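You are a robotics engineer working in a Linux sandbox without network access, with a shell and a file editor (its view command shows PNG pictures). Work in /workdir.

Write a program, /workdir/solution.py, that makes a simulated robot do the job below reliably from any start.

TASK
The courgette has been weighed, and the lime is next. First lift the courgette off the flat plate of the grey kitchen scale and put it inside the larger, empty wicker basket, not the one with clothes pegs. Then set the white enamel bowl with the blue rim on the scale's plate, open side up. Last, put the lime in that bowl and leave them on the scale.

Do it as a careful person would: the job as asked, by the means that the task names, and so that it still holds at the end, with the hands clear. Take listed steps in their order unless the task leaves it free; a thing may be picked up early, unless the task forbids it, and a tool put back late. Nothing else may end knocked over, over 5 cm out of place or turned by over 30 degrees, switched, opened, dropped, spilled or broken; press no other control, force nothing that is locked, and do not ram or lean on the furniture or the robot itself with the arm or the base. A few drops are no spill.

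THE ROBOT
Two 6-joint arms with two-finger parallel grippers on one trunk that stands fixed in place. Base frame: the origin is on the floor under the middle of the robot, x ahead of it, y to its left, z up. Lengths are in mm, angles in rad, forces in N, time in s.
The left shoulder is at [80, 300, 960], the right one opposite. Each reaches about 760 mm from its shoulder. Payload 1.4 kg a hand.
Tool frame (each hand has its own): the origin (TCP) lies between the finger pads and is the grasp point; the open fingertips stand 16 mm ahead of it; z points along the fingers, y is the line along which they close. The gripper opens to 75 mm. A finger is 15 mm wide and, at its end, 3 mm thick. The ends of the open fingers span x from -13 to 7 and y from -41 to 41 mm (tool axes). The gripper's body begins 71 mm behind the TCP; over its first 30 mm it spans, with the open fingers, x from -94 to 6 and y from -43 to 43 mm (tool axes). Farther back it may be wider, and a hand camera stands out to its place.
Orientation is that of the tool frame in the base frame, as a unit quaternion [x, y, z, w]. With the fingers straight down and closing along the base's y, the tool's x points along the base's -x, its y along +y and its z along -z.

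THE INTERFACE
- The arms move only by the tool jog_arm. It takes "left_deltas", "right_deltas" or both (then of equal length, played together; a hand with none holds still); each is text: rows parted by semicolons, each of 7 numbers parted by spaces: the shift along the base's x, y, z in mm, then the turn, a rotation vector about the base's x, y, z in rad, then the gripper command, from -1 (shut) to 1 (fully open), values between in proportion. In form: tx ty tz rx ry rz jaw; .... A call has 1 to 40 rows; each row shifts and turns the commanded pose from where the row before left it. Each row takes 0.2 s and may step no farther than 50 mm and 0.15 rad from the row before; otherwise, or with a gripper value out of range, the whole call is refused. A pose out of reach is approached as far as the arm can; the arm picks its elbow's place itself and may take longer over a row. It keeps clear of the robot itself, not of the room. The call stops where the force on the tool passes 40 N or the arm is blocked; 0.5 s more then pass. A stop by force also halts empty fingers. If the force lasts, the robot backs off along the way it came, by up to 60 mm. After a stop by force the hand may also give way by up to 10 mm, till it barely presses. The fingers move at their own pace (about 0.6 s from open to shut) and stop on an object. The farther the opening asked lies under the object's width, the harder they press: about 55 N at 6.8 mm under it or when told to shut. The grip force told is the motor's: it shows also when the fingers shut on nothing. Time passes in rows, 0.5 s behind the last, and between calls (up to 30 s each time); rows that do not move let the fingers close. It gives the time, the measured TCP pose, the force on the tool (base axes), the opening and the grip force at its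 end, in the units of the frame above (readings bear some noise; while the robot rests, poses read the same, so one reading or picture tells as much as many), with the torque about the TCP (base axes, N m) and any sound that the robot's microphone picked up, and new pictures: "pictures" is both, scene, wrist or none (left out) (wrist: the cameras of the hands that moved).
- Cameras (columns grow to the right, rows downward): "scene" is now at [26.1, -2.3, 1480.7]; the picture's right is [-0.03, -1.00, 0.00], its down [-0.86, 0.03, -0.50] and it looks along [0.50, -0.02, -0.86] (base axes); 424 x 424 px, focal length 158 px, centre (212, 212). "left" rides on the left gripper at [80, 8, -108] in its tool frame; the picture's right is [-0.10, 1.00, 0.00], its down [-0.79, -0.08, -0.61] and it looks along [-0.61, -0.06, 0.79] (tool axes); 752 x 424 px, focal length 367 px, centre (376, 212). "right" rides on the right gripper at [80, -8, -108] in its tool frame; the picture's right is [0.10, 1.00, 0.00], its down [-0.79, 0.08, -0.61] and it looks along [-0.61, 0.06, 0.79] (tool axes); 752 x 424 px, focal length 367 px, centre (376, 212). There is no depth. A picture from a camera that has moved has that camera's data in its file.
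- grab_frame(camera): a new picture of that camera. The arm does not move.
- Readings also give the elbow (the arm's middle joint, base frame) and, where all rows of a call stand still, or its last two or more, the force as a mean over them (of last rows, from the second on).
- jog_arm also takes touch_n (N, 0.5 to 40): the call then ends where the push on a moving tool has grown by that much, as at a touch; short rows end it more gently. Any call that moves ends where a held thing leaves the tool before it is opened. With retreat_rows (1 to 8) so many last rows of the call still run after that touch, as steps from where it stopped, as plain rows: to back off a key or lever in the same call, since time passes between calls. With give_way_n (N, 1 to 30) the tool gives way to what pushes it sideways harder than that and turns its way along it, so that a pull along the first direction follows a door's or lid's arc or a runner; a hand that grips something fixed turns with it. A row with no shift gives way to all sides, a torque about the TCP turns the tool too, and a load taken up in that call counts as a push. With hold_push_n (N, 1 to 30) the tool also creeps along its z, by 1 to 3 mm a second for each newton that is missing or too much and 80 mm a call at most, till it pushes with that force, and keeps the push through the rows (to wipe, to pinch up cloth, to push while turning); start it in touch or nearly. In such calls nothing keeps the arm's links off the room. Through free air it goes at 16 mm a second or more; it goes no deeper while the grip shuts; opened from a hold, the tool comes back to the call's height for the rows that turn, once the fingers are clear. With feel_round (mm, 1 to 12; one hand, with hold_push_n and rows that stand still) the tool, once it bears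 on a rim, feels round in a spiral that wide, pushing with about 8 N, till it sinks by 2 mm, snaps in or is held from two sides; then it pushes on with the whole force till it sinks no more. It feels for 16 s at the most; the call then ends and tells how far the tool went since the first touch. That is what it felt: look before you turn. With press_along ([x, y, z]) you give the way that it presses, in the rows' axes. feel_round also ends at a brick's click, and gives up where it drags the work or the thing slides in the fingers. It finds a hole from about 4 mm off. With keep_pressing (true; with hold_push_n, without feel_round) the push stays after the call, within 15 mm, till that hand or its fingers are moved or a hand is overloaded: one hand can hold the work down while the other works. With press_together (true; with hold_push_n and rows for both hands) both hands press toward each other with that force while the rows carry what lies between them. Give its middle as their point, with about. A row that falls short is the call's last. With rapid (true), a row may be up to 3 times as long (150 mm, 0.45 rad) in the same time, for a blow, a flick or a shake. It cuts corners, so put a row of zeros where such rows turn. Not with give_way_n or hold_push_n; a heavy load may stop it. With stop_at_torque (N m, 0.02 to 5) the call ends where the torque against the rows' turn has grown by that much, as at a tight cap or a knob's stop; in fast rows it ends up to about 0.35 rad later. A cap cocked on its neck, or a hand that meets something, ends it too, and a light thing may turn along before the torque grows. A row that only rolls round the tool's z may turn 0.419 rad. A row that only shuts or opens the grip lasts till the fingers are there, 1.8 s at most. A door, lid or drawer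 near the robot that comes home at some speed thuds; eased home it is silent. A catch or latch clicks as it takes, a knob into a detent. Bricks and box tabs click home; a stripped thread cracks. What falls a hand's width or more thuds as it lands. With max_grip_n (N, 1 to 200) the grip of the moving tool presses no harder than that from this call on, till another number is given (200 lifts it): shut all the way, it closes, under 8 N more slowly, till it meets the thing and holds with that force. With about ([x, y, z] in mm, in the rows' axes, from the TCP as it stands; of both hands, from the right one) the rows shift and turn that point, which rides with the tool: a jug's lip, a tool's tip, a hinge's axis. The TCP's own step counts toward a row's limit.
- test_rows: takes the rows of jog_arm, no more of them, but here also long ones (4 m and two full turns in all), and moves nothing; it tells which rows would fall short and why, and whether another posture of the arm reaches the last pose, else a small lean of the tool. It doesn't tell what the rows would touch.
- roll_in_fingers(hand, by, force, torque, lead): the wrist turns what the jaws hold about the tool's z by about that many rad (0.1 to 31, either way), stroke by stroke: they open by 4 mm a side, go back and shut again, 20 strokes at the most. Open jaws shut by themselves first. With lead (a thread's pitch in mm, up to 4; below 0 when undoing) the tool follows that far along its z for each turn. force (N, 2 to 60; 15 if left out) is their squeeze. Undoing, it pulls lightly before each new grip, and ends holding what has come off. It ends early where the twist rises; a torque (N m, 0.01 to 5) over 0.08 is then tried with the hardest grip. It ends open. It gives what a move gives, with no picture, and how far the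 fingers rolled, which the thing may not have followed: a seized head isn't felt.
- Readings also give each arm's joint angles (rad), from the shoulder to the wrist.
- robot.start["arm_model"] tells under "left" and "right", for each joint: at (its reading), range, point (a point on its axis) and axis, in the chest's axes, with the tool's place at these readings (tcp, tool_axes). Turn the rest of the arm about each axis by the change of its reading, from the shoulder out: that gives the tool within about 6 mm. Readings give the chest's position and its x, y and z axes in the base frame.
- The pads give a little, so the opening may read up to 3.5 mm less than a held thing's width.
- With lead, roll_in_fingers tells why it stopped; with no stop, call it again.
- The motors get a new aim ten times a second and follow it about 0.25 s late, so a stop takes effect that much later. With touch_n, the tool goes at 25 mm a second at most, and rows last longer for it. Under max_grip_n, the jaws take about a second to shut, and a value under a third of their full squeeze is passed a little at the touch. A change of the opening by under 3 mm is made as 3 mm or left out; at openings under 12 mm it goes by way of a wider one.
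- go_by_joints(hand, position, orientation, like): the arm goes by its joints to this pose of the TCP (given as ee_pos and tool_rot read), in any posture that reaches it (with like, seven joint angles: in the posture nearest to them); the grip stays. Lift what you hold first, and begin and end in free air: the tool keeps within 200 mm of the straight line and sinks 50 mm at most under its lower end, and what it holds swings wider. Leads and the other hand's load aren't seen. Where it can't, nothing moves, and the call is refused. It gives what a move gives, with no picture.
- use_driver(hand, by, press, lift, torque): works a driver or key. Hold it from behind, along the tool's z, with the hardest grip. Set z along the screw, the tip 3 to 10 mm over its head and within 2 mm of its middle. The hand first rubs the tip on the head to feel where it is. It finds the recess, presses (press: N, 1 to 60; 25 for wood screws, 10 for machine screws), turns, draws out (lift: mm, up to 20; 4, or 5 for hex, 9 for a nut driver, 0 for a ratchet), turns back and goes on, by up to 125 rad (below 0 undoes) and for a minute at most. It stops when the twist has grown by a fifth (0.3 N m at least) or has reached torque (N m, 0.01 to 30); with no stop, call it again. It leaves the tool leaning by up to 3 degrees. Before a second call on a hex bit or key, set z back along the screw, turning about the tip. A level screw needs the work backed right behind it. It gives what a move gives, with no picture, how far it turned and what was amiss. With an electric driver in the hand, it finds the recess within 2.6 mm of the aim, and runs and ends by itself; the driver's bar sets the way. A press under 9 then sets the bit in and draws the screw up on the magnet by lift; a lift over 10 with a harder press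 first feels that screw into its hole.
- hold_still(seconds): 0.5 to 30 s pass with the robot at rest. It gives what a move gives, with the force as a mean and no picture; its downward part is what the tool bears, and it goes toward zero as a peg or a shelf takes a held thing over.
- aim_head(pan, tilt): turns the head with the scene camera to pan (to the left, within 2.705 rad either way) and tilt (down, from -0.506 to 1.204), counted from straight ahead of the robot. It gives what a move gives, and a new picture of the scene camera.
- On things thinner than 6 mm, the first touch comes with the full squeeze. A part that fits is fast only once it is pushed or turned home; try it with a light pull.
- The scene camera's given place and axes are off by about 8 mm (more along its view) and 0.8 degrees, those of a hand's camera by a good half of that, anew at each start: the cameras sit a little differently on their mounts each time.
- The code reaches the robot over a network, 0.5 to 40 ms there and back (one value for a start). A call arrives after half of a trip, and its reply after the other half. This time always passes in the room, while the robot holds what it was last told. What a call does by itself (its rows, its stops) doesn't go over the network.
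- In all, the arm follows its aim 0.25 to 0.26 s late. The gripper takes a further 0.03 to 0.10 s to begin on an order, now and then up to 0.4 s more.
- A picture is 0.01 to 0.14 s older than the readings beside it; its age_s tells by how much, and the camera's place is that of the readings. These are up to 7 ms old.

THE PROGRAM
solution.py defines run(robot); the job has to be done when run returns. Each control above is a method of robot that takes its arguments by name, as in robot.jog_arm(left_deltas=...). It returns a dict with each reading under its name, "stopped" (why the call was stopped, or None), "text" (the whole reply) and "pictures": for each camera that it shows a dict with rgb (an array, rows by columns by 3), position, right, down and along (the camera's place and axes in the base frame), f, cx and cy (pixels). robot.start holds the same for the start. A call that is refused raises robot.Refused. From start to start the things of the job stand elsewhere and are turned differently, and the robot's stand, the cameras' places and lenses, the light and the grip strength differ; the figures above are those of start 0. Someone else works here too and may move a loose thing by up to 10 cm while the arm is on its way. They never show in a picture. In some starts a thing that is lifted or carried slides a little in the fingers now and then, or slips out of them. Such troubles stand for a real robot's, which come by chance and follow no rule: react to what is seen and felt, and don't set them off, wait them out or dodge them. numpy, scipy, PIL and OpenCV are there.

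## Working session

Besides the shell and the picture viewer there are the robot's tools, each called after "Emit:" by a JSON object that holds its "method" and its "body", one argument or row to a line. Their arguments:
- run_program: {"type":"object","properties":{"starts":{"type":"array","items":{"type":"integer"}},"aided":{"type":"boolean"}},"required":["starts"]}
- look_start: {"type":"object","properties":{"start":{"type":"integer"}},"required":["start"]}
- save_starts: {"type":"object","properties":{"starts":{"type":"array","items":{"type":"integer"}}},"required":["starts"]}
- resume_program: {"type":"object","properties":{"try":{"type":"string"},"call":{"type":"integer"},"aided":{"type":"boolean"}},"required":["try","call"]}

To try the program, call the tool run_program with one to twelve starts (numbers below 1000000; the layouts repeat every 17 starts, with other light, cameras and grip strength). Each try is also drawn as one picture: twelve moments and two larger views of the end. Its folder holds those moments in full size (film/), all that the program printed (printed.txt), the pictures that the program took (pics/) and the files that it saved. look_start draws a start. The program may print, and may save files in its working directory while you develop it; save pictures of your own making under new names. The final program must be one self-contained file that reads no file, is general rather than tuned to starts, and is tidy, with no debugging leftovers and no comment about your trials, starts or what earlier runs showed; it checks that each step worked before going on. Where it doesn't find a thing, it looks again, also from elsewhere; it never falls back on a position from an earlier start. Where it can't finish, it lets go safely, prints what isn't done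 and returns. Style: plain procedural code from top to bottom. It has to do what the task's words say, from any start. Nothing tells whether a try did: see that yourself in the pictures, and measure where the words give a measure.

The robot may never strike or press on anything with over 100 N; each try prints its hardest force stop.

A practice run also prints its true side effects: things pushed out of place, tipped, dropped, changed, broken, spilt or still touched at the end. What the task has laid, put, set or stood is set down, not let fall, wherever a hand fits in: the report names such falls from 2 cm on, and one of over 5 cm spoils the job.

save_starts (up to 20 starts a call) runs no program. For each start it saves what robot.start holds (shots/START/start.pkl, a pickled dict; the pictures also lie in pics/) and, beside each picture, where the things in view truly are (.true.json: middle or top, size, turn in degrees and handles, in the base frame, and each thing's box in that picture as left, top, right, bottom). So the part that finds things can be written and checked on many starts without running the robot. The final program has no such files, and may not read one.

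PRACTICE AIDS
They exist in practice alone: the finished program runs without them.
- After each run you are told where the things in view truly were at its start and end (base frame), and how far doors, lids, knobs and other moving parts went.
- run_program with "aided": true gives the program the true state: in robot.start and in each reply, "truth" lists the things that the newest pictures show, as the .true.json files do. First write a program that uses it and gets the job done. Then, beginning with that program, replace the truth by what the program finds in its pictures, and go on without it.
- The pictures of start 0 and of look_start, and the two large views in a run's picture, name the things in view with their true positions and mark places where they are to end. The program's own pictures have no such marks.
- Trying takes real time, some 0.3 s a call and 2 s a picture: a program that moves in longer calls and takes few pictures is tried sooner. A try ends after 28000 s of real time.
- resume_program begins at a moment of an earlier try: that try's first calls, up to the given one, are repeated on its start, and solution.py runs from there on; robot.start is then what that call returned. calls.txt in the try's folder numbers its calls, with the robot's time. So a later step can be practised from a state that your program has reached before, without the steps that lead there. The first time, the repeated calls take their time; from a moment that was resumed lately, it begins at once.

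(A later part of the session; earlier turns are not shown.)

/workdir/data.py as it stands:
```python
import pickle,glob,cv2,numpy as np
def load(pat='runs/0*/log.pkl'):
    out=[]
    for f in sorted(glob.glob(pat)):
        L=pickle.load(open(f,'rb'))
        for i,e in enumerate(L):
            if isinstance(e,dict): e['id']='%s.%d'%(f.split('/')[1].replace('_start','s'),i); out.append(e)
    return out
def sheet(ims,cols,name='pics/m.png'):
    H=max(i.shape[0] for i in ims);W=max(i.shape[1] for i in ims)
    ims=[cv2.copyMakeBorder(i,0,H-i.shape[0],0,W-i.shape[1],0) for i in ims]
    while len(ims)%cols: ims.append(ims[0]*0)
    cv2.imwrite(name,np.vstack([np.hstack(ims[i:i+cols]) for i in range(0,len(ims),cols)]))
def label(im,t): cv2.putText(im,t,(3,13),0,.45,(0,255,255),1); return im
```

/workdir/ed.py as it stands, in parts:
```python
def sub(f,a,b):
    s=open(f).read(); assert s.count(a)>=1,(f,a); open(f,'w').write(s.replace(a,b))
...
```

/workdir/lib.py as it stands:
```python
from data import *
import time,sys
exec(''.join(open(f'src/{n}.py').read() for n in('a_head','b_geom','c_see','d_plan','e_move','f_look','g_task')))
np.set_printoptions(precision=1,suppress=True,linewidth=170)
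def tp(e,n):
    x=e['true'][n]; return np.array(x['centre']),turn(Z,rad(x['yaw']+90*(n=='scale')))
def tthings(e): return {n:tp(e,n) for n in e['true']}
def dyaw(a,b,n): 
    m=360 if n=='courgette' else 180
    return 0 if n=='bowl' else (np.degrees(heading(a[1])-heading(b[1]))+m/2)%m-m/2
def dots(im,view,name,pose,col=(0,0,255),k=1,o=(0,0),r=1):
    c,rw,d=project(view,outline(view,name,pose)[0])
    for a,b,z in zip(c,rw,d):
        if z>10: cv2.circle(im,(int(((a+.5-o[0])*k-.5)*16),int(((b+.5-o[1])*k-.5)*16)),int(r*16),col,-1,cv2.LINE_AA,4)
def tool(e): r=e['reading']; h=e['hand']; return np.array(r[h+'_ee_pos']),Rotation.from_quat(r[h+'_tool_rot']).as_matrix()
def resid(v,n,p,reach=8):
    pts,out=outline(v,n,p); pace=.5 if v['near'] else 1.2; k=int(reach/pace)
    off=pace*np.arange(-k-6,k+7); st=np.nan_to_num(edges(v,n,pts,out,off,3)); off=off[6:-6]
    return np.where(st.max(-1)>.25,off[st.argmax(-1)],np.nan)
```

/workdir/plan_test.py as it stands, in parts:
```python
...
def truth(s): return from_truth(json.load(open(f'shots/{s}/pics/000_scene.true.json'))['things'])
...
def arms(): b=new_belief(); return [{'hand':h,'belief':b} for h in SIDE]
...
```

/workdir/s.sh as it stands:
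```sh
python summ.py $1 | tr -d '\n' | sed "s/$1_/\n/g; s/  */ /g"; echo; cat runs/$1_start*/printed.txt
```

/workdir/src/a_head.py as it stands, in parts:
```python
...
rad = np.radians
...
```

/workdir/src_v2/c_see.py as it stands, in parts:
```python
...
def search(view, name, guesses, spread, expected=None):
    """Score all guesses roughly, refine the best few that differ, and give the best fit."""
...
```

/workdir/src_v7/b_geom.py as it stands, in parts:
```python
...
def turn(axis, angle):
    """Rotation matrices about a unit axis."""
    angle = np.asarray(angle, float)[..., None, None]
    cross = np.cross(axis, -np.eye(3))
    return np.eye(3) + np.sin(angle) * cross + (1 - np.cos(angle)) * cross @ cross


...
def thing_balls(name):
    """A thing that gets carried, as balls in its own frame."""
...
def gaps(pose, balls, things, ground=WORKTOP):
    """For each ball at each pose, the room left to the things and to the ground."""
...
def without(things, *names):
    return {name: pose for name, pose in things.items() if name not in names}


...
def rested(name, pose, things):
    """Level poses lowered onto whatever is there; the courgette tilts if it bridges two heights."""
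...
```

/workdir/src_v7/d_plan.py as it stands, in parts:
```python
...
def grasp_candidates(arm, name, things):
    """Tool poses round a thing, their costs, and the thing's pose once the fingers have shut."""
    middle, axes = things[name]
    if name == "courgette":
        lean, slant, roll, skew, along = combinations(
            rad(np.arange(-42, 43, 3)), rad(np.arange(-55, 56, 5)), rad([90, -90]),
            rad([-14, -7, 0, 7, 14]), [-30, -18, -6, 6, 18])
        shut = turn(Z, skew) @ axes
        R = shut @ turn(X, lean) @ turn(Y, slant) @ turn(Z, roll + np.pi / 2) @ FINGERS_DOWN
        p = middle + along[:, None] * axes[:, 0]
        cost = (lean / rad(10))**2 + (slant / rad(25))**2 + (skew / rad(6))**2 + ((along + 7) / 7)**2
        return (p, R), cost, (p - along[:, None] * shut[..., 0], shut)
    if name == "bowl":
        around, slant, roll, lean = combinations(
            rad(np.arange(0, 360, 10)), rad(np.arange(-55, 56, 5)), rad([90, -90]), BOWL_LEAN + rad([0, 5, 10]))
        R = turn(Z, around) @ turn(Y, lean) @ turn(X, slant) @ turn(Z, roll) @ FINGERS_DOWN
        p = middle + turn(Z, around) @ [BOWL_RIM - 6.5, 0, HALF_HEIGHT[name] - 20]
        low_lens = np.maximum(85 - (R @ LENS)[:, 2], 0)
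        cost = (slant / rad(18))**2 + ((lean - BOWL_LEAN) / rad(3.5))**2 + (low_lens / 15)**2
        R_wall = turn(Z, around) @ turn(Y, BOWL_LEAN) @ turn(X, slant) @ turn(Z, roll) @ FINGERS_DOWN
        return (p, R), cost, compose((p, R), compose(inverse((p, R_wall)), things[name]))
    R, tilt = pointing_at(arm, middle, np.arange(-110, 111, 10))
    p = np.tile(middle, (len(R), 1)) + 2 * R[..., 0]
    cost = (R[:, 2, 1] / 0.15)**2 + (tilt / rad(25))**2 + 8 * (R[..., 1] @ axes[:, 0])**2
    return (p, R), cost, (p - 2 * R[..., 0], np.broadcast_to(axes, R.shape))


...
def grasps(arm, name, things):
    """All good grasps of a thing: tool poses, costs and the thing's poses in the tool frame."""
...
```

Emit:
{"method": "run_program", "body": {
  "starts": [5000,5002,5004,5006,5008,5009,5011,5012,5014,5016,5017,5031]
}}

```text
start 5000: the program ran to its end; ended at 270 s after 132 calls; force stops 0; side effects: none; picture: runs/028_start5000/film.png
truly, at the start (base frame, mm): courgette middle [650.0, 43.0, 966.0], turned -90.0 degrees; mending basket middle [635.0, -298.0, 965.0], turned 30.0 degrees; enamel bowl middle [676.0, 450.0, 961.0], turned 3.0 degrees; kitchen scale pan top [658.0, 43.0, 943.0], turned -90.0 degrees; lime middle [546.0, 179.0, 948.0], turned -113.0 degrees; kitchen scale middle [640.0, 43.0, 934.0], turned -90.0 degrees; rechargeable cell middle [611.0, 641.0, 932.0], turned -96.0 degrees; card laundry ticket middle [810.0, 360.0, 925.0], turned -90.0 degrees; rechargeable cell middle [661.0, 641.0, 932.0], turned -89.0 degrees; cells drawer middle [817.0, 345.0, 772.0], slid to 0.0 (shut 0.0, open 460.0)
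truly, at the end (base frame, mm): courgette middle [648.0, -305.0, 954.0], turned -118.0 degrees; mending basket middle [635.0, -298.0, 965.0], turned 30.0 degrees; enamel bowl middle [656.0, 44.0, 979.0], turned -18.0 degrees; kitchen scale pan top [658.0, 43.0, 943.0], turned -90.0 degrees; lime middle [688.0, 50.0, 970.0], turned -12.0 degrees
truly, parts that move: cells drawer slides from 0 (shut) to 460 (open) mm: 0 at the start, 0 to 0 on the way, 0 at the end; peg leg co turns from 0 (shut) to 17 (open) degrees: -0 at the start, -0 to -0 on the way, -0 at the end; pegs drawer slides from 0 (shut) to 460 (open) mm: 0.2 at the start, 0.2 to 0.2 on the way, 0.2 at the end; peg leg ck turns from 0 (shut) to 17 (open) degrees: -0 at the start, -0 to -0 on the way, -0 at the end; peg leg cl turns from 0 (shut) to 17 (open) degrees: -0 at the start, -0 to -0 on the way, -0 at the end; kitchen scale tare button slides from 0 (shut) to 2 (open) mm: -0 at the start, -0 to -0 on the way, -0 at the end; moisture meter switch turns from 0 (shut) to 36 (open) degrees: -0 at the start, -0 to -0 on the way, -0 at the end; pods drawer slides from 0 (shut) to 460 (open) mm: 0 at the start, 0 to 0 on the way, 0 at the end

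start 5002: the program ran to its end; ended at 143 s after 47 calls; force stops 0; side effects: none; picture: runs/028_start5002/film.png
truly, at the start (base frame, mm): courgette middle [600.0, -34.0, 966.0], turned -90.0 degrees; mending basket middle [558.0, -346.0, 965.0], turned 79.0 degrees; enamel bowl middle [614.0, 368.0, 961.0], turned 152.0 degrees; kitchen scale pan top [608.0, -34.0, 943.0], turned -90.0 degrees; lime middle [612.0, 117.0, 948.0], turned 160.0 degrees; card laundry ticket middle [760.0, 260.0, 925.0], turned -90.0 degrees; kitchen scale middle [590.0, -34.0, 934.0], turned -90.0 degrees; cells drawer middle [767.0, 245.0, 772.0], slid to 0.0 (shut 0.0, open 460.0); card laundry ticket middle [820.0, 260.0, 925.0], turned -95.0 degrees; leak alarm middle [583.0, 700.0, 938.0], turned -90.0 degrees
truly, at the end (base frame, mm): courgette middle [761.0, -111.0, 947.0], turned -103.0 degrees; mending basket middle [558.0, -346.0, 965.0], turned 79.0 degrees; enamel bowl middle [614.0, 368.0, 961.0], turned 152.0 degrees; kitchen scale pan top [608.0, -34.0, 943.0], turned -90.0 degrees; lime middle [612.0, 117.0, 948.0], turned 160.0 degrees; rechargeable cell middle [561.0, 541.0, 932.0], turned -96.0 degrees
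truly, parts that move: cells drawer slides from 0 (shut) to 460 (open) mm: 0 at the start, 0 to 0 on the way, 0 at the end; pegs drawer slides from 0 (shut) to 460 (open) mm: 0.2 at the start, 0.2 to 0.2 on the way, 0.2 at the end; kitchen scale tare button slides from 0 (shut) to 2 (open) mm: -0 at the start, -0 to -0 on the way, -0 at the end; moisture meter switch turns from 0 (shut) to 36 (open) degrees: -0 at the start, -0 to -0 on the way, -0 at the end
Not done: the courgette is not in the basket.
Not done: the bowl is not on the scale.
Not done: the lime is not in the bowl.

start 5004: the program ran to its end; ended at 184 s after 103 calls; force stops 0; side effects: none; picture: runs/028_start5004/film.png
truly, at the start (base frame, mm): courgette middle [600.0, -124.0, 966.0], turned -90.0 degrees; mending basket middle [590.0, -459.0, 965.0], turned -135.0 degrees; enamel bowl middle [565.0, 230.0, 961.0], turned 130.0 degrees; kitchen scale pan top [608.0, -124.0, 943.0], turned -90.0 degrees; lime middle [501.0, 13.0, 948.0], turned 177.0 degrees; kitchen scale middle [590.0, -124.0, 934.0], turned -90.0 degrees; card laundry ticket middle [760.0, 310.0, 925.0], turned -90.0 degrees; cells drawer middle [767.0, 295.0, 772.0], slid to 0.0 (shut 0.0, open 460.0); pegs drawer middle [767.0, -360.0, 772.0], slid to 0.2 (shut 0.0, open 460.0); laundry pod middle [784.0, -170.0, 933.0], turned -76.0 degrees; card laundry ticket middle [820.0, 310.0, 925.0], turned -95.0 degrees
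truly, at the end (base frame, mm): courgette middle [600.0, -457.0, 956.0], turned -100.0 degrees; mending basket middle [590.0, -459.0, 965.0], turned -135.0 degrees; enamel bowl middle [610.0, -125.0, 979.0], turned 117.0 degrees; kitchen scale pan top [608.0, -124.0, 943.0], turned -90.0 degrees; lime middle [625.0, -118.0, 970.0], turned -169.0 degrees
truly, parts that move: cells drawer slides from 0 (shut) to 460 (open) mm: 0 at the start, 0 to 0 on the way, 0 at the end; pegs drawer slides from 0 (shut) to 460 (open) mm: 0.2 at the start, 0.2 to 0.2 on the way, 0.2 at the end; kitchen scale tare button slides from 0 (shut) to 2 (open) mm: -0 at the start, -0 to -0 on the way, -0 at the end; peg leg cn turns from 0 (shut) to 17 (open) degrees: -0 at the start, -0 to -0 on the way, -0 at the end; peg leg ck turns from 0 (shut) to 17 (open) degrees: -0 at the start, -0 to -0 on the way, -0 at the end; peg leg co turns from 0 (shut) to 17 (open) degrees: -0 at the start, -0 to -0 on the way, -0 at the end; peg leg cl turns from 0 (shut) to 17 (open) degrees: -0 at the start, -0 to -0 on the way, -0 at the end; moisture meter switch turns from 0 (shut) to 36 (open) degrees: -0 at the start, -0 to -0 on the way, -0 at the end

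start 5006: the program ran to its end; ended at 187 s after 111 calls; force stops 0; side effects: none; picture: runs/028_start5006/film.png
truly, at the start (base frame, mm): courgette middle [550.0, 72.0, 966.0], turned -90.0 degrees; mending basket middle [525.0, -294.0, 965.0], turned -163.0 degrees; enamel bowl middle [496.0, 468.0, 961.0], turned -8.0 degrees; kitchen scale pan top [558.0, 72.0, 943.0], turned -90.0 degrees; lime middle [500.0, 247.0, 948.0], turned 17.0 degrees; kitchen scale middle [540.0, 72.0, 934.0], turned -90.0 degrees; card laundry ticket middle [710.0, 360.0, 925.0], turned -90.0 degrees; rechargeable cell middle [561.0, 641.0, 932.0], turned -89.0 degrees; cells drawer middle [717.0, 345.0, 772.0], slid to 0.0 (shut 0.0, open 460.0); pegs drawer middle [717.0, -310.0, 772.0], slid to 0.2 (shut 0.0, open 460.0)
truly, at the end (base frame, mm): courgette middle [539.0, -349.0, 954.0], turned -132.0 degrees; mending basket middle [542.0, -351.0, 965.0], turned -163.0 degrees; enamel bowl middle [578.0, 73.0, 979.0], turned 9.0 degrees; lime middle [605.0, 67.0, 970.0], turned -11.0 degrees; rechargeable cell middle [511.0, 641.0, 932.0], turned -96.0 degrees; rechargeable cell middle [561.0, 641.0, 932.0], turned -89.0 degrees; leak alarm middle [533.0, 800.0, 938.0], turned -90.0 degrees
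truly, parts that move: cells drawer slides from 0 (shut) to 460 (open) mm: 0 at the start, 0 to 0 on the way, 0 at the end; pegs drawer slides from 0 (shut) to 460 (open) mm: 0.2 at the start, 0.2 to 0.2 on the way, 0.2 at the end; peg leg ck turns from 0 (shut) to 17 (open) degrees: -0 at the start, -0 to -0 on the way, -0 at the end; peg leg cn turns from 0 (shut) to 17 (open) degrees: -0 at the start, -0 to -0 on the way, -0 at the end; peg leg cl turns from 0 (shut) to 17 (open) degrees: -0 at the start, -0 to -0 on the way, -0 at the end; peg leg co turns from 0 (shut) to 17 (open) degrees: -0 at the start, -0 to -0 on the way, -0 at the end; kitchen scale tare button slides from 0 (shut) to 2 (open) mm: -0 at the start, -0 to -0 on the way, -0 at the end; moisture meter switch turns from 0 (shut) to 36 (open) degrees: -0 at the start, -0 to -0 on the way, -0 at the end

start 5008: the program ran to its end; ended at 203 s after 109 calls; force stops 0; side effects: none; picture: runs/028_start5008/film.png
truly, at the start (base frame, mm): courgette middle [600.0, 2.0, 966.0], turned -90.0 degrees; mending basket middle [612.0, -251.0, 965.0], turned -96.0 degrees; enamel bowl middle [588.0, 349.0, 961.0], turned -48.0 degrees; kitchen scale pan top [608.0, 2.0, 943.0], turned -90.0 degrees; lime middle [557.0, 171.0, 948.0], turned 82.0 degrees; kitchen scale middle [590.0, 2.0, 934.0], turned -90.0 degrees; card laundry ticket middle [760.0, 310.0, 925.0], turned -90.0 degrees; cells drawer middle [767.0, 295.0, 772.0], slid to 0.0 (shut 0.0, open 460.0); pegs drawer middle [767.0, -360.0, 772.0], slid to 0.2 (shut 0.0, open 460.0); card laundry ticket middle [820.0, 310.0, 925.0], turned -95.0 degrees
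truly, at the end (base frame, mm): courgette middle [616.0, -250.0, 954.0], turned -68.0 degrees; mending basket middle [612.0, -251.0, 965.0], turned -96.0 degrees; enamel bowl middle [616.0, -2.0, 979.0], turned -51.0 degrees; kitchen scale pan top [608.0, 2.0, 943.0], turned -90.0 degrees; lime middle [642.0, -6.0, 971.0], turned -175.0 degrees; rechargeable cell middle [561.0, 591.0, 932.0], turned -96.0 degrees
truly, parts that move: cells drawer slides from 0 (shut) to 460 (open) mm: 0 at the start, 0 to 0 on the way, 0 at the end; pegs drawer slides from 0 (shut) to 460 (open) mm: 0.2 at the start, 0.2 to 0.2 on the way, 0.2 at the end; kitchen scale tare button slides from 0 (shut) to 2 (open) mm: -0 at the start, -0 to -0 on the way, -0 at the end; moisture meter switch turns from 0 (shut) to 36 (open) degrees: -0 at the start, -0 to -0 on the way, -0 at the end; peg leg cn turns from 0 (shut) to 17 (open) degrees: -0 at the start, -0 to -0 on the way, -0 at the end; peg leg co turns from 0 (shut) to 17 (open) degrees: -0 at the start, -0 to -0 on the way, -0 at the end; pods drawer slides from 0 (shut) to 460 (open) mm: 0 at the start, 0 to 0 on the way, 0 at the end; tealights drawer slides from 0 (shut) to 460 (open) mm: 0 at the start, 0 to 0 on the way, 0 at the end

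start 5009: the program ran to its end; ended at 250 s after 136 calls; force stops 0; side effects: none; picture: runs/028_start5009/film.png
truly, at the start (base frame, mm): courgette middle [575.0, 0.0, 966.0], turned -90.0 degrees; mending basket middle [546.0, -280.0, 965.0], turned 50.0 degrees; enamel bowl middle [515.0, 384.0, 961.0], turned 149.0 degrees; kitchen scale pan top [583.0, 0.0, 943.0], turned -90.0 degrees; lime middle [547.0, 167.0, 948.0], turned -140.0 degrees; kitchen scale middle [565.0, 0.0, 934.0], turned -90.0 degrees; card laundry ticket middle [710.0, 360.0, 925.0], turned -90.0 degrees; pegs drawer middle [717.0, -310.0, 772.0], slid to 0.2 (shut 0.0, open 460.0); rechargeable cell middle [561.0, 641.0, 932.0], turned -89.0 degrees; cells drawer middle [717.0, 345.0, 772.0], slid to 0.0 (shut 0.0, open 460.0)
truly, at the end (base frame, mm): courgette middle [552.0, -244.0, 954.0], turned -156.0 degrees; mending basket middle [559.0, -252.0, 965.0], turned 50.0 degrees; enamel bowl middle [593.0, -13.0, 979.0], turned 156.0 degrees; kitchen scale pan top [583.0, 0.0, 943.0], turned -90.0 degrees; lime middle [596.0, -22.0, 970.0], turned 131.0 degrees; rechargeable cell middle [511.0, 641.0, 932.0], turned -96.0 degrees
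truly, parts that move: pegs drawer slides from 0 (shut) to 460 (open) mm: 0.2 at the start, 0.2 to 0.2 on the way, 0.2 at the end; cells drawer slides from 0 (shut) to 460 (open) mm: 0 at the start, 0 to 0 on the way, 0 at the end; kitchen scale tare button slides from 0 (shut) to 2 (open) mm: -0 at the start, -0 to -0 on the way, -0 at the end; moisture meter switch turns from 0 (shut) to 36 (open) degrees: -0 at the start, -0 to -0 on the way, -0 at the end; peg leg ck turns from 0 (shut) to 17 (open) degrees: -0 at the start, -0 to -0 on the way, -0 at the end; peg leg cl turns from 0 (shut) to 17 (open) degrees: -0 at the start, -0 to -0 on the way, -0 at the end; peg leg cn turns from 0 (shut) to 17 (open) degrees: -0 at the start, -0 to -0 on the way, -0 at the end; peg leg co turns from 0 (shut) to 17 (open) degrees: -0 at the start, -0 to -0 on the way, -0 at the end

start 5011: the program ran to its end; ended at 206 s after 110 calls; force stops 0; side effects: none; picture: runs/028_start5011/film.png
truly, at the start (base frame, mm): courgette middle [600.0, 21.0, 966.0], turned -90.0 degrees; mending basket middle [584.0, -340.0, 965.0], turned -54.0 degrees; enamel bowl middle [600.0, 353.0, 961.0], turned -87.0 degrees; kitchen scale pan top [608.0, 21.0, 943.0], turned -90.0 degrees; lime middle [574.0, 178.0, 948.0], turned -51.0 degrees; kitchen scale middle [590.0, 21.0, 934.0], turned -90.0 degrees; card laundry ticket middle [760.0, 310.0, 925.0], turned -90.0 degrees; cells drawer middle [767.0, 295.0, 772.0], slid to 0.0 (shut 0.0, open 460.0); card laundry ticket middle [820.0, 310.0, 925.0], turned -95.0 degrees
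truly, at the end (base frame, mm): courgette middle [620.0, -371.0, 959.0], turned 93.0 degrees; mending basket middle [621.0, -382.0, 965.0], turned -54.0 degrees; enamel bowl middle [606.0, 19.0, 979.0], turned -97.0 degrees; kitchen scale pan top [608.0, 21.0, 943.0], turned -90.0 degrees; lime middle [622.0, 6.0, 970.0], turned -39.0 degrees
truly, parts that move: cells drawer slides from 0 (shut) to 460 (open) mm: 0 at the start, 0 to 0 on the way, 0 at the end; pegs drawer slides from 0 (shut) to 460 (open) mm: 0.2 at the start, 0.2 to 0.2 on the way, 0.2 at the end; peg leg ck turns from 0 (shut) to 17 (open) degrees: -0 at the start, -0 to -0 on the way, -0 at the end; peg leg cn turns from 0 (shut) to 17 (open) degrees: -0 at the start, -0 to -0 on the way, -0 at the end; peg leg cl turns from 0 (shut) to 17 (open) degrees: -0 at the start, -0 to -0 on the way, -0 at the end; kitchen scale tare button slides from 0 (shut) to 2 (open) mm: -0 at the start, -0 to -0 on the way, -0 at the end; pods drawer slides from 0 (shut) to 460 (open) mm: 0 at the start, 0 to 0 on the way, 0 at the end; peg leg co turns from 0 (shut) to 17 (open) degrees: -0 at the start, -0 to -0 on the way, -0 at the end

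start 5012: the program ran to its end; ended at 233 s after 130 calls; force stops 0; side effects: none; picture: runs/028_start5012/film.png
truly, at the start (base frame, mm): courgette middle [600.0, -95.0, 966.0], turned -90.0 degrees; mending basket middle [566.0, -341.0, 965.0], turned -7.0 degrees; enamel bowl middle [562.0, 330.0, 961.0], turned -168.0 degrees; kitchen scale pan top [608.0, -95.0, 943.0], turned -90.0 degrees; lime middle [638.0, 85.0, 948.0], turned 24.0 degrees; kitchen scale middle [590.0, -95.0, 934.0], turned -90.0 degrees; rechargeable cell middle [611.0, 591.0, 932.0], turned -89.0 degrees
truly, at the end (base frame, mm): courgette middle [567.0, -345.0, 955.0], turned -156.0 degrees; mending basket middle [567.0, -340.0, 965.0], turned -6.0 degrees; enamel bowl middle [608.0, -96.0, 979.0], turned 172.0 degrees; kitchen scale pan top [608.0, -95.0, 943.0], turned -90.0 degrees; lime middle [614.0, -90.0, 970.0], turned 27.0 degrees; rechargeable cell middle [561.0, 591.0, 932.0], turned -96.0 degrees
truly, parts that move: pegs drawer slides from 0 (shut) to 460 (open) mm: 0.2 at the start, 0.2 to 0.2 on the way, 0.2 at the end; peg leg ck turns from 0 (shut) to 17 (open) degrees: -0 at the start, -0 to -0 on the way, -0 at the end; peg leg cn turns from 0 (shut) to 17 (open) degrees: -0 at the start, -0 to -0 on the way, -0 at the end; peg leg cl turns from 0 (shut) to 17 (open) degrees: -0 at the start, -0 to -0 on the way, -0 at the end; kitchen scale tare button slides from 0 (shut) to 2 (open) mm: -0 at the start, -0 to -0 on the way, -0 at the end; moisture meter switch turns from 0 (shut) to 36 (open) degrees: -0 at the start, -0 to -0 on the way, -0 at the end; peg leg co turns from 0 (shut) to 17 (open) degrees: -0 at the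 start, -0 to -0 on the way, -0 at the end; cells drawer slides from 0 (shut) to 460 (open) mm: 0 at the start, 0 to 0 on the way, 0 at the end

start 5014: the program ran to its end; ended at 195 s after 108 calls; force stops 0; side effects: none; picture: runs/028_start5014/film.png
truly, at the start (base frame, mm): courgette middle [600.0, 19.0, 966.0], turned -90.0 degrees; mending basket middle [613.0, -306.0, 965.0], turned 104.0 degrees; enamel bowl middle [597.0, 398.0, 961.0], turned 40.0 degrees; kitchen scale pan top [608.0, 19.0, 943.0], turned -90.0 degrees; lime middle [569.0, 199.0, 948.0], turned -1.0 degrees; kitchen scale middle [590.0, 19.0, 934.0], turned -90.0 degrees; card laundry ticket middle [760.0, 310.0, 925.0], turned -90.0 degrees; cells drawer middle [767.0, 295.0, 772.0], slid to 0.0 (shut 0.0, open 460.0); pegs drawer middle [767.0, -360.0, 772.0], slid to 0.2 (shut 0.0, open 460.0); laundry pod middle [784.0, -170.0, 933.0], turned -76.0 degrees; card laundry ticket middle [820.0, 310.0, 925.0], turned -95.0 degrees
truly, at the end (base frame, mm): courgette middle [617.0, -314.0, 954.0], turned -104.0 degrees; mending basket middle [613.0, -306.0, 965.0], turned 103.0 degrees; enamel bowl middle [610.0, 18.0, 979.0], turned 28.0 degrees; kitchen scale pan top [608.0, 19.0, 943.0], turned -90.0 degrees; lime middle [628.0, 5.0, 970.0], turned -26.0 degrees
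truly, parts that move: cells drawer slides from 0 (shut) to 460 (open) mm: 0 at the start, 0 to 0 on the way, 0 at the end; pegs drawer slides from 0 (shut) to 460 (open) mm: 0.2 at the start, 0.2 to 0.2 on the way, 0.2 at the end; kitchen scale tare button slides from 0 (shut) to 2 (open) mm: -0 at the start, -0 to -0 on the way, -0 at the end; peg leg ck turns from 0 (shut) to 17 (open) degrees: -0 at the start, -0 to -0 on the way, -0 at the end; peg leg cl turns from 0 (shut) to 17 (open) degrees: -0 at the start, -0 to -0 on the way, -0 at the end; pods drawer slides from 0 (shut) to 460 (open) mm: 0 at the start, 0 to 0 on the way, 0 at the end; moisture meter switch turns from 0 (shut) to 36 (open) degrees: -0 at the start, -0 to -0 on the way, -0 at the end; button press ram slides from 0 (shut) to 64 (open) mm: 0 at the start, 0 to 0 on the way, 0 at the end

start 5016: the program ran to its end; ended at 199 s after 110 calls; force stops 0; side effects: none; picture: runs/028_start5016/film.png
truly, at the start (base frame, mm): courgette middle [600.0, -89.0, 966.0], turned -90.0 degrees; mending basket middle [592.0, -397.0, 965.0], turned -103.0 degrees; enamel bowl middle [553.0, 324.0, 961.0], turned 16.0 degrees; kitchen scale pan top [608.0, -89.0, 943.0], turned -90.0 degrees; lime middle [501.0, 55.0, 948.0], turned 5.0 degrees; kitchen scale middle [590.0, -89.0, 934.0], turned -90.0 degrees; pegs drawer middle [767.0, -360.0, 772.0], slid to 0.2 (shut 0.0, open 460.0); rechargeable cell middle [561.0, 591.0, 932.0], turned -96.0 degrees; laundry pod middle [784.0, -170.0, 933.0], turned -76.0 degrees; rechargeable cell middle [611.0, 591.0, 932.0], turned -89.0 degrees; laundry pod middle [710.0, -259.0, 583.0], turned -90.0 degrees
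truly, at the end (base frame, mm): courgette middle [644.0, -446.0, 954.0], turned -140.0 degrees; mending basket middle [643.0, -445.0, 965.0], turned -106.0 degrees; enamel bowl middle [605.0, -79.0, 979.0], turned 5.0 degrees; kitchen scale pan top [608.0, -89.0, 943.0], turned -90.0 degrees; lime middle [621.0, -73.0, 970.0], turned 18.0 degrees; rechargeable cell middle [561.0, 591.0, 932.0], turned -96.0 degrees
truly, parts that move: pegs drawer slides from 0 (shut) to 460 (open) mm: 0.2 at the start, 0.2 to 0.2 on the way, 0.2 at the end; peg leg cn turns from 0 (shut) to 17 (open) degrees: -0 at the start, -0 to -0 on the way, -0 at the end; kitchen scale tare button slides from 0 (shut) to 2 (open) mm: -0 at the start, -0 to -0 on the way, -0 at the end; peg leg ck turns from 0 (shut) to 17 (open) degrees: -0 at the start, -0 to -0 on the way, -0 at the end; peg leg cl turns from 0 (shut) to 17 (open) degrees: -0 at the start, -0 to -0 on the way, -0 at the end; peg leg co turns from 0 (shut) to 17 (open) degrees: -0 at the start, -0 to -0 on the way, -0 at the end; pods drawer slides from 0 (shut) to 460 (open) mm: 0 at the start, 0 to 0 on the way, 0 at the end; cells drawer slides from 0 (shut) to 460 (open) mm: 0 at the start, 0 to 0 on the way, 0 at the end

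start 5017: the program ran to its end; ended at 214 s after 106 calls; force stops 0; side effects: none; picture: runs/028_start5017/film.png
truly, at the start (base frame, mm): courgette middle [650.0, 43.0, 966.0], turned -90.0 degrees; mending basket middle [635.0, -298.0, 965.0], turned 30.0 degrees; enamel bowl middle [676.0, 450.0, 961.0], turned 3.0 degrees; kitchen scale pan top [658.0, 43.0, 943.0], turned -90.0 degrees; lime middle [546.0, 179.0, 948.0], turned -113.0 degrees; kitchen scale middle [640.0, 43.0, 934.0], turned -90.0 degrees; card laundry ticket middle [810.0, 360.0, 925.0], turned -90.0 degrees; rechargeable cell middle [661.0, 641.0, 932.0], turned -89.0 degrees; cells drawer middle [817.0, 345.0, 772.0], slid to 0.0 (shut 0.0, open 460.0)
truly, at the end (base frame, mm): courgette middle [639.0, -303.0, 959.0], turned -112.0 degrees; mending basket middle [635.0, -298.0, 965.0], turned 30.0 degrees; enamel bowl middle [657.0, 49.0, 979.0], turned -7.0 degrees; kitchen scale pan top [658.0, 43.0, 943.0], turned -90.0 degrees; lime middle [682.0, 30.0, 970.0], turned -23.0 degrees
truly, parts that move: cells drawer slides from 0 (shut) to 460 (open) mm: 0 at the start, 0 to 0 on the way, 0 at the end; pegs drawer slides from 0 (shut) to 460 (open) mm: 0.2 at the start, 0.2 to 0.2 on the way, 0.2 at the end; peg leg ck turns from 0 (shut) to 17 (open) degrees: -0 at the start, -0 to -0 on the way, -0 at the end; moisture meter switch turns from 0 (shut) to 36 (open) degrees: -0 at the start, -0 to -0 on the way, -0 at the end; kitchen scale tare button slides from 0 (shut) to 2 (open) mm: -0 at the start, -0 to -0 on the way, -0 at the end; pods drawer slides from 0 (shut) to 460 (open) mm: 0 at the start, 0 to 0 on the way, 0 at the end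; peg leg cl turns from 0 (shut) to 17 (open) degrees: -0 at the start, -0 to -0 on the way, -0 at the end; tealights drawer slides from 0 (shut) to 460 (open) mm: 0 at the start, 0 to 0 on the way, 0 at the end

start 5031: the program ran to its end; ended at 201 s after 109 calls; force stops 0; side effects: none; picture: runs/028_start5031/film.png
truly, at the start (base frame, mm): courgette middle [600.0, 19.0, 966.0], turned -90.0 degrees; mending basket middle [613.0, -306.0, 965.0], turned 104.0 degrees; enamel bowl middle [597.0, 398.0, 961.0], turned 40.0 degrees; kitchen scale pan top [608.0, 19.0, 943.0], turned -90.0 degrees; lime middle [569.0, 199.0, 948.0], turned -1.0 degrees; kitchen scale middle [590.0, 19.0, 934.0], turned -90.0 degrees; card laundry ticket middle [760.0, 310.0, 925.0], turned -90.0 degrees; cells drawer middle [767.0, 295.0, 772.0], slid to 0.0 (shut 0.0, open 460.0); pegs drawer middle [767.0, -360.0, 772.0], slid to 0.2 (shut 0.0, open 460.0); laundry pod middle [784.0, -170.0, 933.0], turned -76.0 degrees; card laundry ticket middle [820.0, 310.0, 925.0], turned -95.0 degrees
truly, at the end (base frame, mm): courgette middle [618.0, -306.0, 954.0], turned -98.0 degrees; mending basket middle [613.0, -306.0, 965.0], turned 104.0 degrees; enamel bowl middle [609.0, 17.0, 979.0], turned 29.0 degrees; kitchen scale pan top [608.0, 19.0, 943.0], turned -90.0 degrees; lime middle [635.0, 10.0, 970.0], turned -31.0 degrees
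truly, parts that move: cells drawer slides from 0 (shut) to 460 (open) mm: 0 at the start, 0 to 0 on the way, 0 at the end; pegs drawer slides from 0 (shut) to 460 (open) mm: 0.2 at the start, 0.2 to 0.2 on the way, 0.2 at the end; kitchen scale tare button slides from 0 (shut) to 2 (open) mm: -0 at the start, -0 to -0 on the way, -0 at the end; moisture meter switch turns from 0 (shut) to 36 (open) degrees: -0 at the start, -0 to -0 on the way, -0 at the end; pods drawer slides from 0 (shut) to 460 (open) mm: 0 at the start, 0 to 0 on the way, 0 at the end; tealights drawer slides from 0 (shut) to 460 (open) mm: 0 at the start, 0 to 0 on the way, 0 at the end
```

```bash
cd /workdir; bash s.sh 028; cut -c1-170 runs/028_start5002/log.txt | sed -n 7,75p | grep -v "plan .* inf"
```

```text
start5000 co: op39.6 STOP(travel the held thing left t) rel co: op39.9 unseen low6 rel L[626 -314 954]0.57 bo: op5.6 slid15/3 low3 rel li: op44.3 low2 rel
start5002 co: op41.4 STOP(travel the held thing left t) rel co: NOWAY co: NOWAY co: NOWAY co: NOWAY co: NOWAY co: NOWAY
start5004 co: op40.7 low10 rel L[597 -454 954]0.60 bo: op3.0 low1 rel li: op44.8 low-4 rel
start5006 co: op40.7 moved-ba unseen low2 rel L[561 -345 954]0.49 bo: op2.9 low7 rel li: op44.6 low-4 rel
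start5008 co: op40.6 low15 rel L[602 -240 954]0.62 bo: op7.2 slid13/1 low5 rel li: op46.1 low-5 rel
start5009 co: op41.3 STOP(travel the held thing left t) rel co: op40.2 unseen low2 rel L[567 -243 954]0.72 bo: op5.6 low-1 rel li: op44.8 slid1/22 low-9 rel
start5011 co: op41.2 moved-ba low4 rel L[616 -363 954]0.69 bo: op3.2 low4 rel li: op45.2 low-2 rel
start5012 co: op41.6 unseen low-2 rel L[579 -336 954]0.81 bo: op8.0 low6 rel li: 54.5 left RELAY [537 66 948] op43.8 low2 rel li: op44.4 low-13 rel
start5014 co: op42.5 low2 rel L[614 -317 954]0.54 bo: op7.6 low6 rel li: op44.5 low-8 rel
start5016 co: op41.6 moved-ba low2 rel L[654 -432 954]0.60 bo: op2.7 low9 rel li: op44.8 low-12 rel
start5017 co: op41.4 low7 rel L[631 -300 954]0.58 bo: op5.0 low3 rel li: op43.6 slid5/20 low-2 rel
start5031 co: op40.8 unseen low4 rel L[615 -276 954]0.61 bo: op7.8 low6 rel li: op44.6 low0 rel
Not done: the courgette is not in the basket.
Not done: the bowl is not on the scale.
Not done: the lime is not in the bowl.
SURVEY ba[558 -337 965] bo[621 382 960] sc[591 -26 934] co[601 -24 966] li[615 128 948]
    true 
=== move courgette
  plan right courgette 20.6 [599 -21 969] tilt 46 lean -24 slant  40
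  CHOSE 20.6 right 
 28.4 r travel<go_over 25 [499 -371 1123] lag [-2 -1 2] op 75.0 0  
    near head ba[549 -330 975] y78 t0 agr 0.79 mer 0.78
    near hand sc[564 -29 906] y2 t4 agr 0.36 mer 0.28
    near hand ba[570 -341 966] y79 t1 agr 0.60 mer 0.59
    hand True bias [-3 -7 -9 -13 6 -26] ba[567 -344 965] bo[620 378 960] sc[593 -31 934] co[604 -28 966] li[617 124 948]
  plan right courgette 20.9 [603 -25 969] tilt 46 lean -24 slant  40
 35.2 r travel<line_up 10 [571 -77 1070] lag [-1 -3 7] op 75.0 0  
    near head ba[567 -339 964] y81 t0 agr 0.24 mer 0.23
 37.7 r travel<line_up 4 [577 -73 1030] lag [0 -2 8] op 75.0 0  
    near head ba[569 -338 965] y83 t0 agr 0.15 mer 0.15
    near head co[605 -24 967] y-91 t0 agr 0.43 mer 0.39
    near hand sc[602 -27 942] y1 t1 agr 0.44 mer 0.40
    near hand co[610 -17 965] y-91 t0 agr 0.43 mer 0.41
    hand True bias [-2 -4 -6 -14 2 -32] ba[569 -343 965] bo[626 383 960] sc[598 -28 934] co[609 -25 966] li[622 127 948]
  follow [608 -22 969] tilt 46 lean -24 slant  40
 42.6 r slide<line_up 6 [587 -47 992] lag [-3 -3 2] op 75.0 0  
 43.6 r settle<line_up 2 [591 -46 996] lag [-2 -3 -1] op 75.0 0  
    near head ba[570 -347 969] y78 t0 agr 0.26 mer 0.20
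    near head co[611 -22 968] y-89 t0 agr 0.26 mer 0.22
    near hand sc[600 -26 937] y0 t1 agr 0.27 mer 0.23
    near hand co[610 -20 966] y-92 t1 agr 0.44 mer 0.41
    hand True bias [-2 -3 -4 -12 2 -31] ba[569 -343 965] bo[626 383 960] sc[598 -28 934] co[609 -24 966] li[622 127 948]
  follow [607 -21 969] tilt 46 lean -24 slant  40
 48.3 r slide<pick 6 [609 -19 979] lag [-1 -3 11] op 75.0 0  
 49.4 r pick<move_thing 2 [614 -15 979] lag [2 -1 15] op 74.9 0  
 52.5 r set_fingers<pick 3 [613 -14 974] lag [1 0 10] op 41.4 18  
 54.5 r lift<pick 7 [606 -18 985] lag [-4 -3 -31] op 41.4 18  
    grip co[607 -29 979] y-99 t3 dip-3 in hand [12 0 -2] was [12 0 -2] turned 0 mer 
 56.9 r travel<hover 19 [588 -88 1147] lag [0 0 0] op 30.1 0  STOP stopped in row 9 (right hand): the held thing left the tool; the comma
 60.2 r travel<hover 13 [550 -330 1120] lag [-1 2 5] op 0.0 30  
 61.8 r set_fingers<let_go 3 [550 -331 1117] lag [-1 2 2] op 61.8 0  
 63.1 r slide<let_go 4 [534 -335 1148] lag [-1 1 1] op 61.8 0  
 67.3 r travel<park 18 [153 -625 1088] lag [3 0 -1] op 61.8 0  
SURVEY ba[568 -342 965] bo[627 383 960] sc[601 -28 934] co[771 -102 948] li[622 127 948]
    true 
=== move courgette
  plan right courgette 33.6 [528 153 948] tilt 52 lean  18 slant  50
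  plan right courgette 39.7 [526 170 950] tilt 54 lean  24 slant  50
  plan right courgette 17.8 [543 -167 951] tilt 32 lean -21 slant  25
  plan right courgette 19.1 [583 -168 950] tilt 35 lean -18 slant  30
  CHOSE inf left 
SURVEY ba[569 -343 965] bo[626 383 960] sc[600 -28 934] co[772 -102 948] li[622 127 948]
    true 
=== move courgette
  plan right courgette 33.5 [527 153 948] tilt 52 lean  18 slant  50
  plan right courgette 39.6 [525 170 950] tilt 54 lean  24 slant  50
  plan right courgette 17.4 [543 -167 951] tilt 32 lean -21 slant  25
```

View /workdir/runs/028_start5002/film.png

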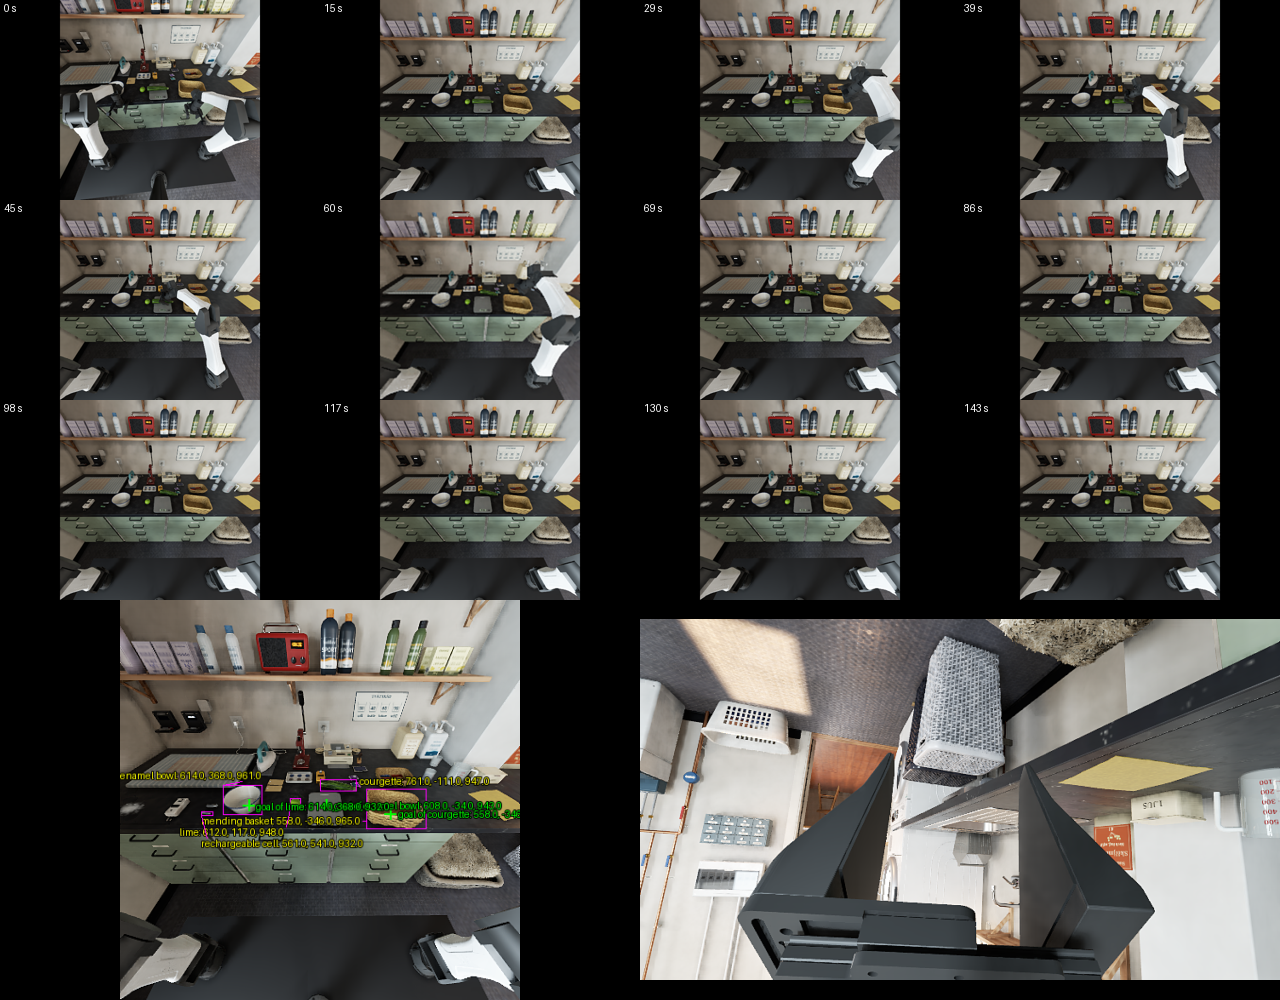

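```bash
cd /workdir; cat > t_slips.py <<'E'
import glob,re,numpy as np
forces={}
for f in sorted(glob.glob('runs/0[12]*/log.txt')):
    L=open(f).read().split('\n'); step=None; held=False
    for i,l in enumerate(L):
        if l.startswith('=== move'): step=l.split()[2][:2]; held=False
        if 'lift<pick' in l: t0=float(l.split()[0]); held=True
        if 'let_go' in l: held=False
        m=re.search(r'(\[[^]]*\]) lag .* op ([\d.]+) (\d+)',l)
        if held and m:
            op,F=float(m.group(2)),int(m.group(3))
            lost='left the tool' in l or op<{'co':28,'bo':.8,'li':34}[step]
            if not lost: forces.setdefault(step,[]).append(F)
            else:
                held=False
                nxt=[x for x in L[i:] if x.startswith('SURVEY')]
                print(f[5:-8].replace('_start','s'),step,l.split()[2],'t+%.0f'%(float(l.split()[0])-t0),m.group(1),'op',op,F,'->',nxt and re.findall(step+r'\[[^]]*\]',nxt[0]), 'left' if 'left the tool' in l else '')
for k,v in forces.items(): print(k,len(v),np.sort(v)[:8],np.median(v))
E
python t_slips.py | grep -v ^025; grep -h "travel<hover" runs/028_start50{04,08,14,17}/log.txt | cut -c1-70 | grep " r " | head -12
```

```text
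011s30 co travel<hover t+2 [599 -4 1035] op 15.6 0 -> ['co[-7 5 0]'] left
012s30 co settle<hover t+12 [581 -335 1079] op 9.8 0 -> ['co[-5 9 2]'] left
014s102 bo travel<hover t+3 [485 178 1054] op 0.0 38 -> ['bo[645 155 960]'] left
014s106 bo travel<hover t+2 [552 244 1040] op 0.0 41 -> ['bo[606 310 960]'] left
014s109 co travel<hover t+2 [540 -189 1062] op 24.6 0 -> ['co[550 -164 966]'] left
015s113 co lift<pick t+0 [579 2 1003] op 29.8 0 -> ['co[617 6 966]'] left
017s2009 co travel<hover t+3 [549 -181 1072] op 4.4 0 -> ['co[540 -150 966]'] left
017s2009 co travel<hover t+3 [527 -186 1065] op 4.4 0 -> ['co[547 -154 966]'] left
022s2005 co travel<hover t+2 [667 -230 1144] op 18.9 0 -> ['co[-8 -9 2]'] left
023s3001 co travel<hover t+3 [539 -195 1079] op 11.3 0 -> ['co[566 -184 966]'] left
023s3006 bo travel<hover t+2 [536 175 1051] op 0.0 0 -> ['bo[596 248 960]'] left
023s3008 co travel<hover t+3 [577 3 1106] op 7.3 0 -> ['co[588 8 966]'] left
023s3008 co travel<hover t+3 [603 -70 1040] op 0.0 5 -> ['co[590 -38 966]'] left
023s3009 co travel<hover t+2 [568 -119 1028] op 25.5 0 -> ['co[569 -90 966]'] left
023s3009 bo travel<hover t+2 [492 192 1053] op 0.0 0 -> ['bo[542 205 960]'] left
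024s41231 co travel<hover t+2 [581 -167 1069] op 21.1 0 -> ['co[580 -156 966]'] left
024s41235 co travel<hover t+2 [577 -11 1068] op 25.7 0 -> ['co[623 -8 966]'] left
026s3006 bo travel<hover t+3 [542 150 1072] op 0.0 39 -> ['bo[4 -4 0]'] left
027s3005 co travel<hover t+2 [594 -15 1093] op 24.0 0 -> ['co[3 -3 0]'] left
027s3011 bo travel<hover t+3 [620 268 1021] op 0.0 8 -> ['bo[-2 -4 0]'] left
028s5000 co travel<hover t+2 [626 -7 1097] op 21.7 0 -> ['co[633 22 966]'] left
028s5002 co travel<hover t+2 [588 -88 1147] op 30.1 0 -> ['co[771 -102 948]'] left
028s5009 co travel<hover t+2 [560 -12 1102] op 26.2 0 -> ['co[563 -9 966]'] left
co 1105 [17 17 17 17 17 17 17 17] 18.0
bo 1003 [26 26 26 27 27 27 27 28] 35.0
li 1078 [ 0  0  0  0  0 10 10 11] 15.0
 61.1 r travel<hover 19 [539 -439 1149] lag [-5 2 -19] op 40.3 20  
 65.5 r travel<hover 5 [537 -438 1149] lag [-7 3 -12] op 40.3 20  
163.5 r travel<hover 11 [596 -127 1047] lag [-4 0 2] op 44.5 15  
167.6 r travel<hover 4 [602 -125 993] lag [-3 1 -10] op 44.5 15  
 62.2 r travel<hover 17 [546 -264 1161] lag [-4 -1 -21] op 40.6 18  
 66.3 r travel<hover 4 [544 -264 1164] lag [-8 1 -11] op 40.6 18  
 55.9 r travel<hover 19 [570 -293 1126] lag [-3 2 -26] op 41.9 18  
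 61.1 r travel<hover 5 [572 -293 1122] lag [-8 1 -11] op 41.9 17  
 69.2 r travel<hover 20 [584 -309 1134] lag [-3 2 -22] op 41.0 18  
 73.4 r travel<hover 5 [572 -309 1143] lag [-9 0 -11] op 41.0 18  
```

```bash
cd /workdir; cat > t_dip.py <<'E'
import glob,re,numpy as np
A=[];B=[]
for f in sorted(glob.glob('runs/0[012]*/log.txt')):
    L=open(f).read().split('\n'); step=None
    for i,l in enumerate(L):
        if l.startswith('=== move'): step=l.split()[2][:2]; first=True
        if step=='co' and 'travel<hover' in l and first and 'STOP' not in l:
            first=False; m=re.search(r'co\[[^]]*\] y-?\d+ t(\d+)',l)
            if m: A.append(int(m.group(1)))
        if l.strip().startswith('grip co'):
            t=int(l.split('turned')[1].split()[0])
            if t: B.append((f[5:-8],t))
print(sorted(A)); print(B)
E
python t_dip.py; grep -h "op [3-6][0-9.]* 0 " runs/0[12]*/log.txt | grep -E "hover|lower" | grep -v STOP | cut -c1-90 | head -5; grep -l -E "(hover|lower).* op [3-6][0-9.]* 0 " runs/0[12]*/log.txt | cut -c6-8 | uniq -c
cat > t_far.py <<'E'
from lib import *
import plan_test as pt
from multiprocessing import Pool
def job(a):
    s,x,y,yaw=a; T=pt.truth(s); A=pt.arms()
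    T['courgette']=rested('courgette',(np.array([x,T['scale'][0][1]+y,0.]),turn(Z,rad(yaw))),T)
    if gaps(T['courgette'],thing_balls('courgette'),without(T,'courgette','scale'),0).min()<0: return '  .'
    c=[grasps(a,'courgette',T)[1] for a in A]; m=min([x[0] for x in c if len(x)],default=np.inf)
    return '%3.0f'%m
if __name__=='__main__':
    with Pool(2) as p:
        s=int(sys.argv[1]); print(pt.truth(s)['scale'][0])
        for x in (790,760,730,700,450,420):
            print(x,' | '.join(' '.join(p.map(job,[(s,x,y,yaw) for yaw in (-130,-105,-90,-70,-45)])) for y in (60,0,-80,-160)))
E
time python t_far.py 4
```

```text
[2, 6, 7, 8, 8, 9, 10, 11, 11, 13, 13, 14, 14, 15, 15, 15, 15, 16, 16, 17, 18, 20, 21, 21, 23, 24, 24, 26, 28, 30, 30, 32, 35, 39, 63, 81, 142, 172]
[('010_start26', 5), ('010_start26', 3), ('010_start27', 10), ('010_start27', 2), ('011_start28', 3), ('011_start28', 1), ('011_start29', 7), ('011_start29', 12), ('011_start30', 10), ('011_start31', 4), ('011_start31', 6), ('011_start32', 6), ('011_start32', 3), ('011_start34', 2), ('011_start34', 3), ('011_start35', 4), ('011_start35', 3), ('012_start33', 3), ('012_start34', 6), ('012_start34', 15), ('013_start37', 1), ('013_start38', 1), ('013_start38', 1), ('013_start39', 1), ('013_start40', 2), ('013_start40', 34), ('013_start41', 2), ('013_start42', 2), ('013_start42', 1), ('013_start47', 11), ('013_start47', 2), ('017_start2008', 2), ('025_start3011', 10), ('026_start3040', 30), ('027_start3011', 30), ('027_start3011', 10)]
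      1 017
      1 028
[590. -34. 934.]
790 inf inf inf inf inf | inf inf inf inf inf | inf inf inf inf inf | inf inf inf inf inf
760 inf inf inf inf inf | inf inf inf inf inf | inf inf inf inf inf | inf inf inf inf  68
730 inf inf inf inf inf | inf inf inf inf inf | inf inf inf inf  58 |  51 inf inf inf  42
700 inf inf inf  42  44 |  54  60 inf inf inf | inf  89 inf  44  34 | inf  37  47  38  29
450   1   1   1   1   0 |   0   1   1   1   0 |   0   0   1   1   0 |   2   0   0   .   0
420   1   0   1   0   0 |   0   0   1   1   1 |   0   0   0   0   0 |   0   0   0   0   .
real	0m27.538s
user	0m37.641s
sys	0m6.004s
```

```bash
cd /workdir; cp src/d_plan.py /tmp/d0.py; cat > e1.py <<'E'
from ed import *
sub(P,'''rad(np.arange(-42, 43, 3)), rad(np.arange(-55, 56, 5)), rad([90, -90]),
            rad([-14, -7, 0, 7, 14]), [-30, -18, -6, 6, 18])''','''rad(np.arange(-42, 43, 3)), rad(np.arange(-70, 71, 5)), rad([90, -90]),
            rad([-34, -24, -14, -7, 0, 7, 14, 24, 34]), [-45, -30, -18, -6, 6, 18, 33])''')
E
python e1.py; time python t_far.py 4;  grep -h -E "(hover|lower).* op [3-6][0-9.]* 0 " runs/0{17,28}*/log.txt | cut -c1-120
```

```text
[590. -34. 934.]
790 inf inf inf inf inf | inf inf inf inf inf | inf inf inf inf inf | inf inf inf inf inf
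760 inf inf inf inf inf | inf inf inf inf inf | inf inf inf inf inf | inf inf inf inf  68
730 inf inf 147  89 111 |  80 inf inf inf inf | inf inf inf inf  52 |  51  82 inf  62  42
700  63  64  90  37  38 |  39  60 inf  62  54 | inf  89  94  44  32 |  47  37  47  38  29
450   1   1   1   1   0 |   0   1   1   1   0 |   0   0   1   1   0 |   2   0   0   .   0
420   1   0   1   0   0 |   0   0   1   1   1 |   0   0   0   0   0 |   0   0   0   0   .
 52.3 r travel<hover 16 [549 -181 1072] lag [0 0 0] op 4.4 0  STOP stopped in row 6 (right hand): the held thing left th
 93.8 r travel<hover 15 [527 -186 1065] lag [0 0 0] op 4.4 0  STOP stopped in row 5 (right hand): the held thing left th
 56.9 r travel<hover 19 [588 -88 1147] lag [0 0 0] op 30.1 0  STOP stopped in row 9 (right hand): the held thing left th
real	1m13.749s
user	1m53.326s
sys	0m13.736s
```

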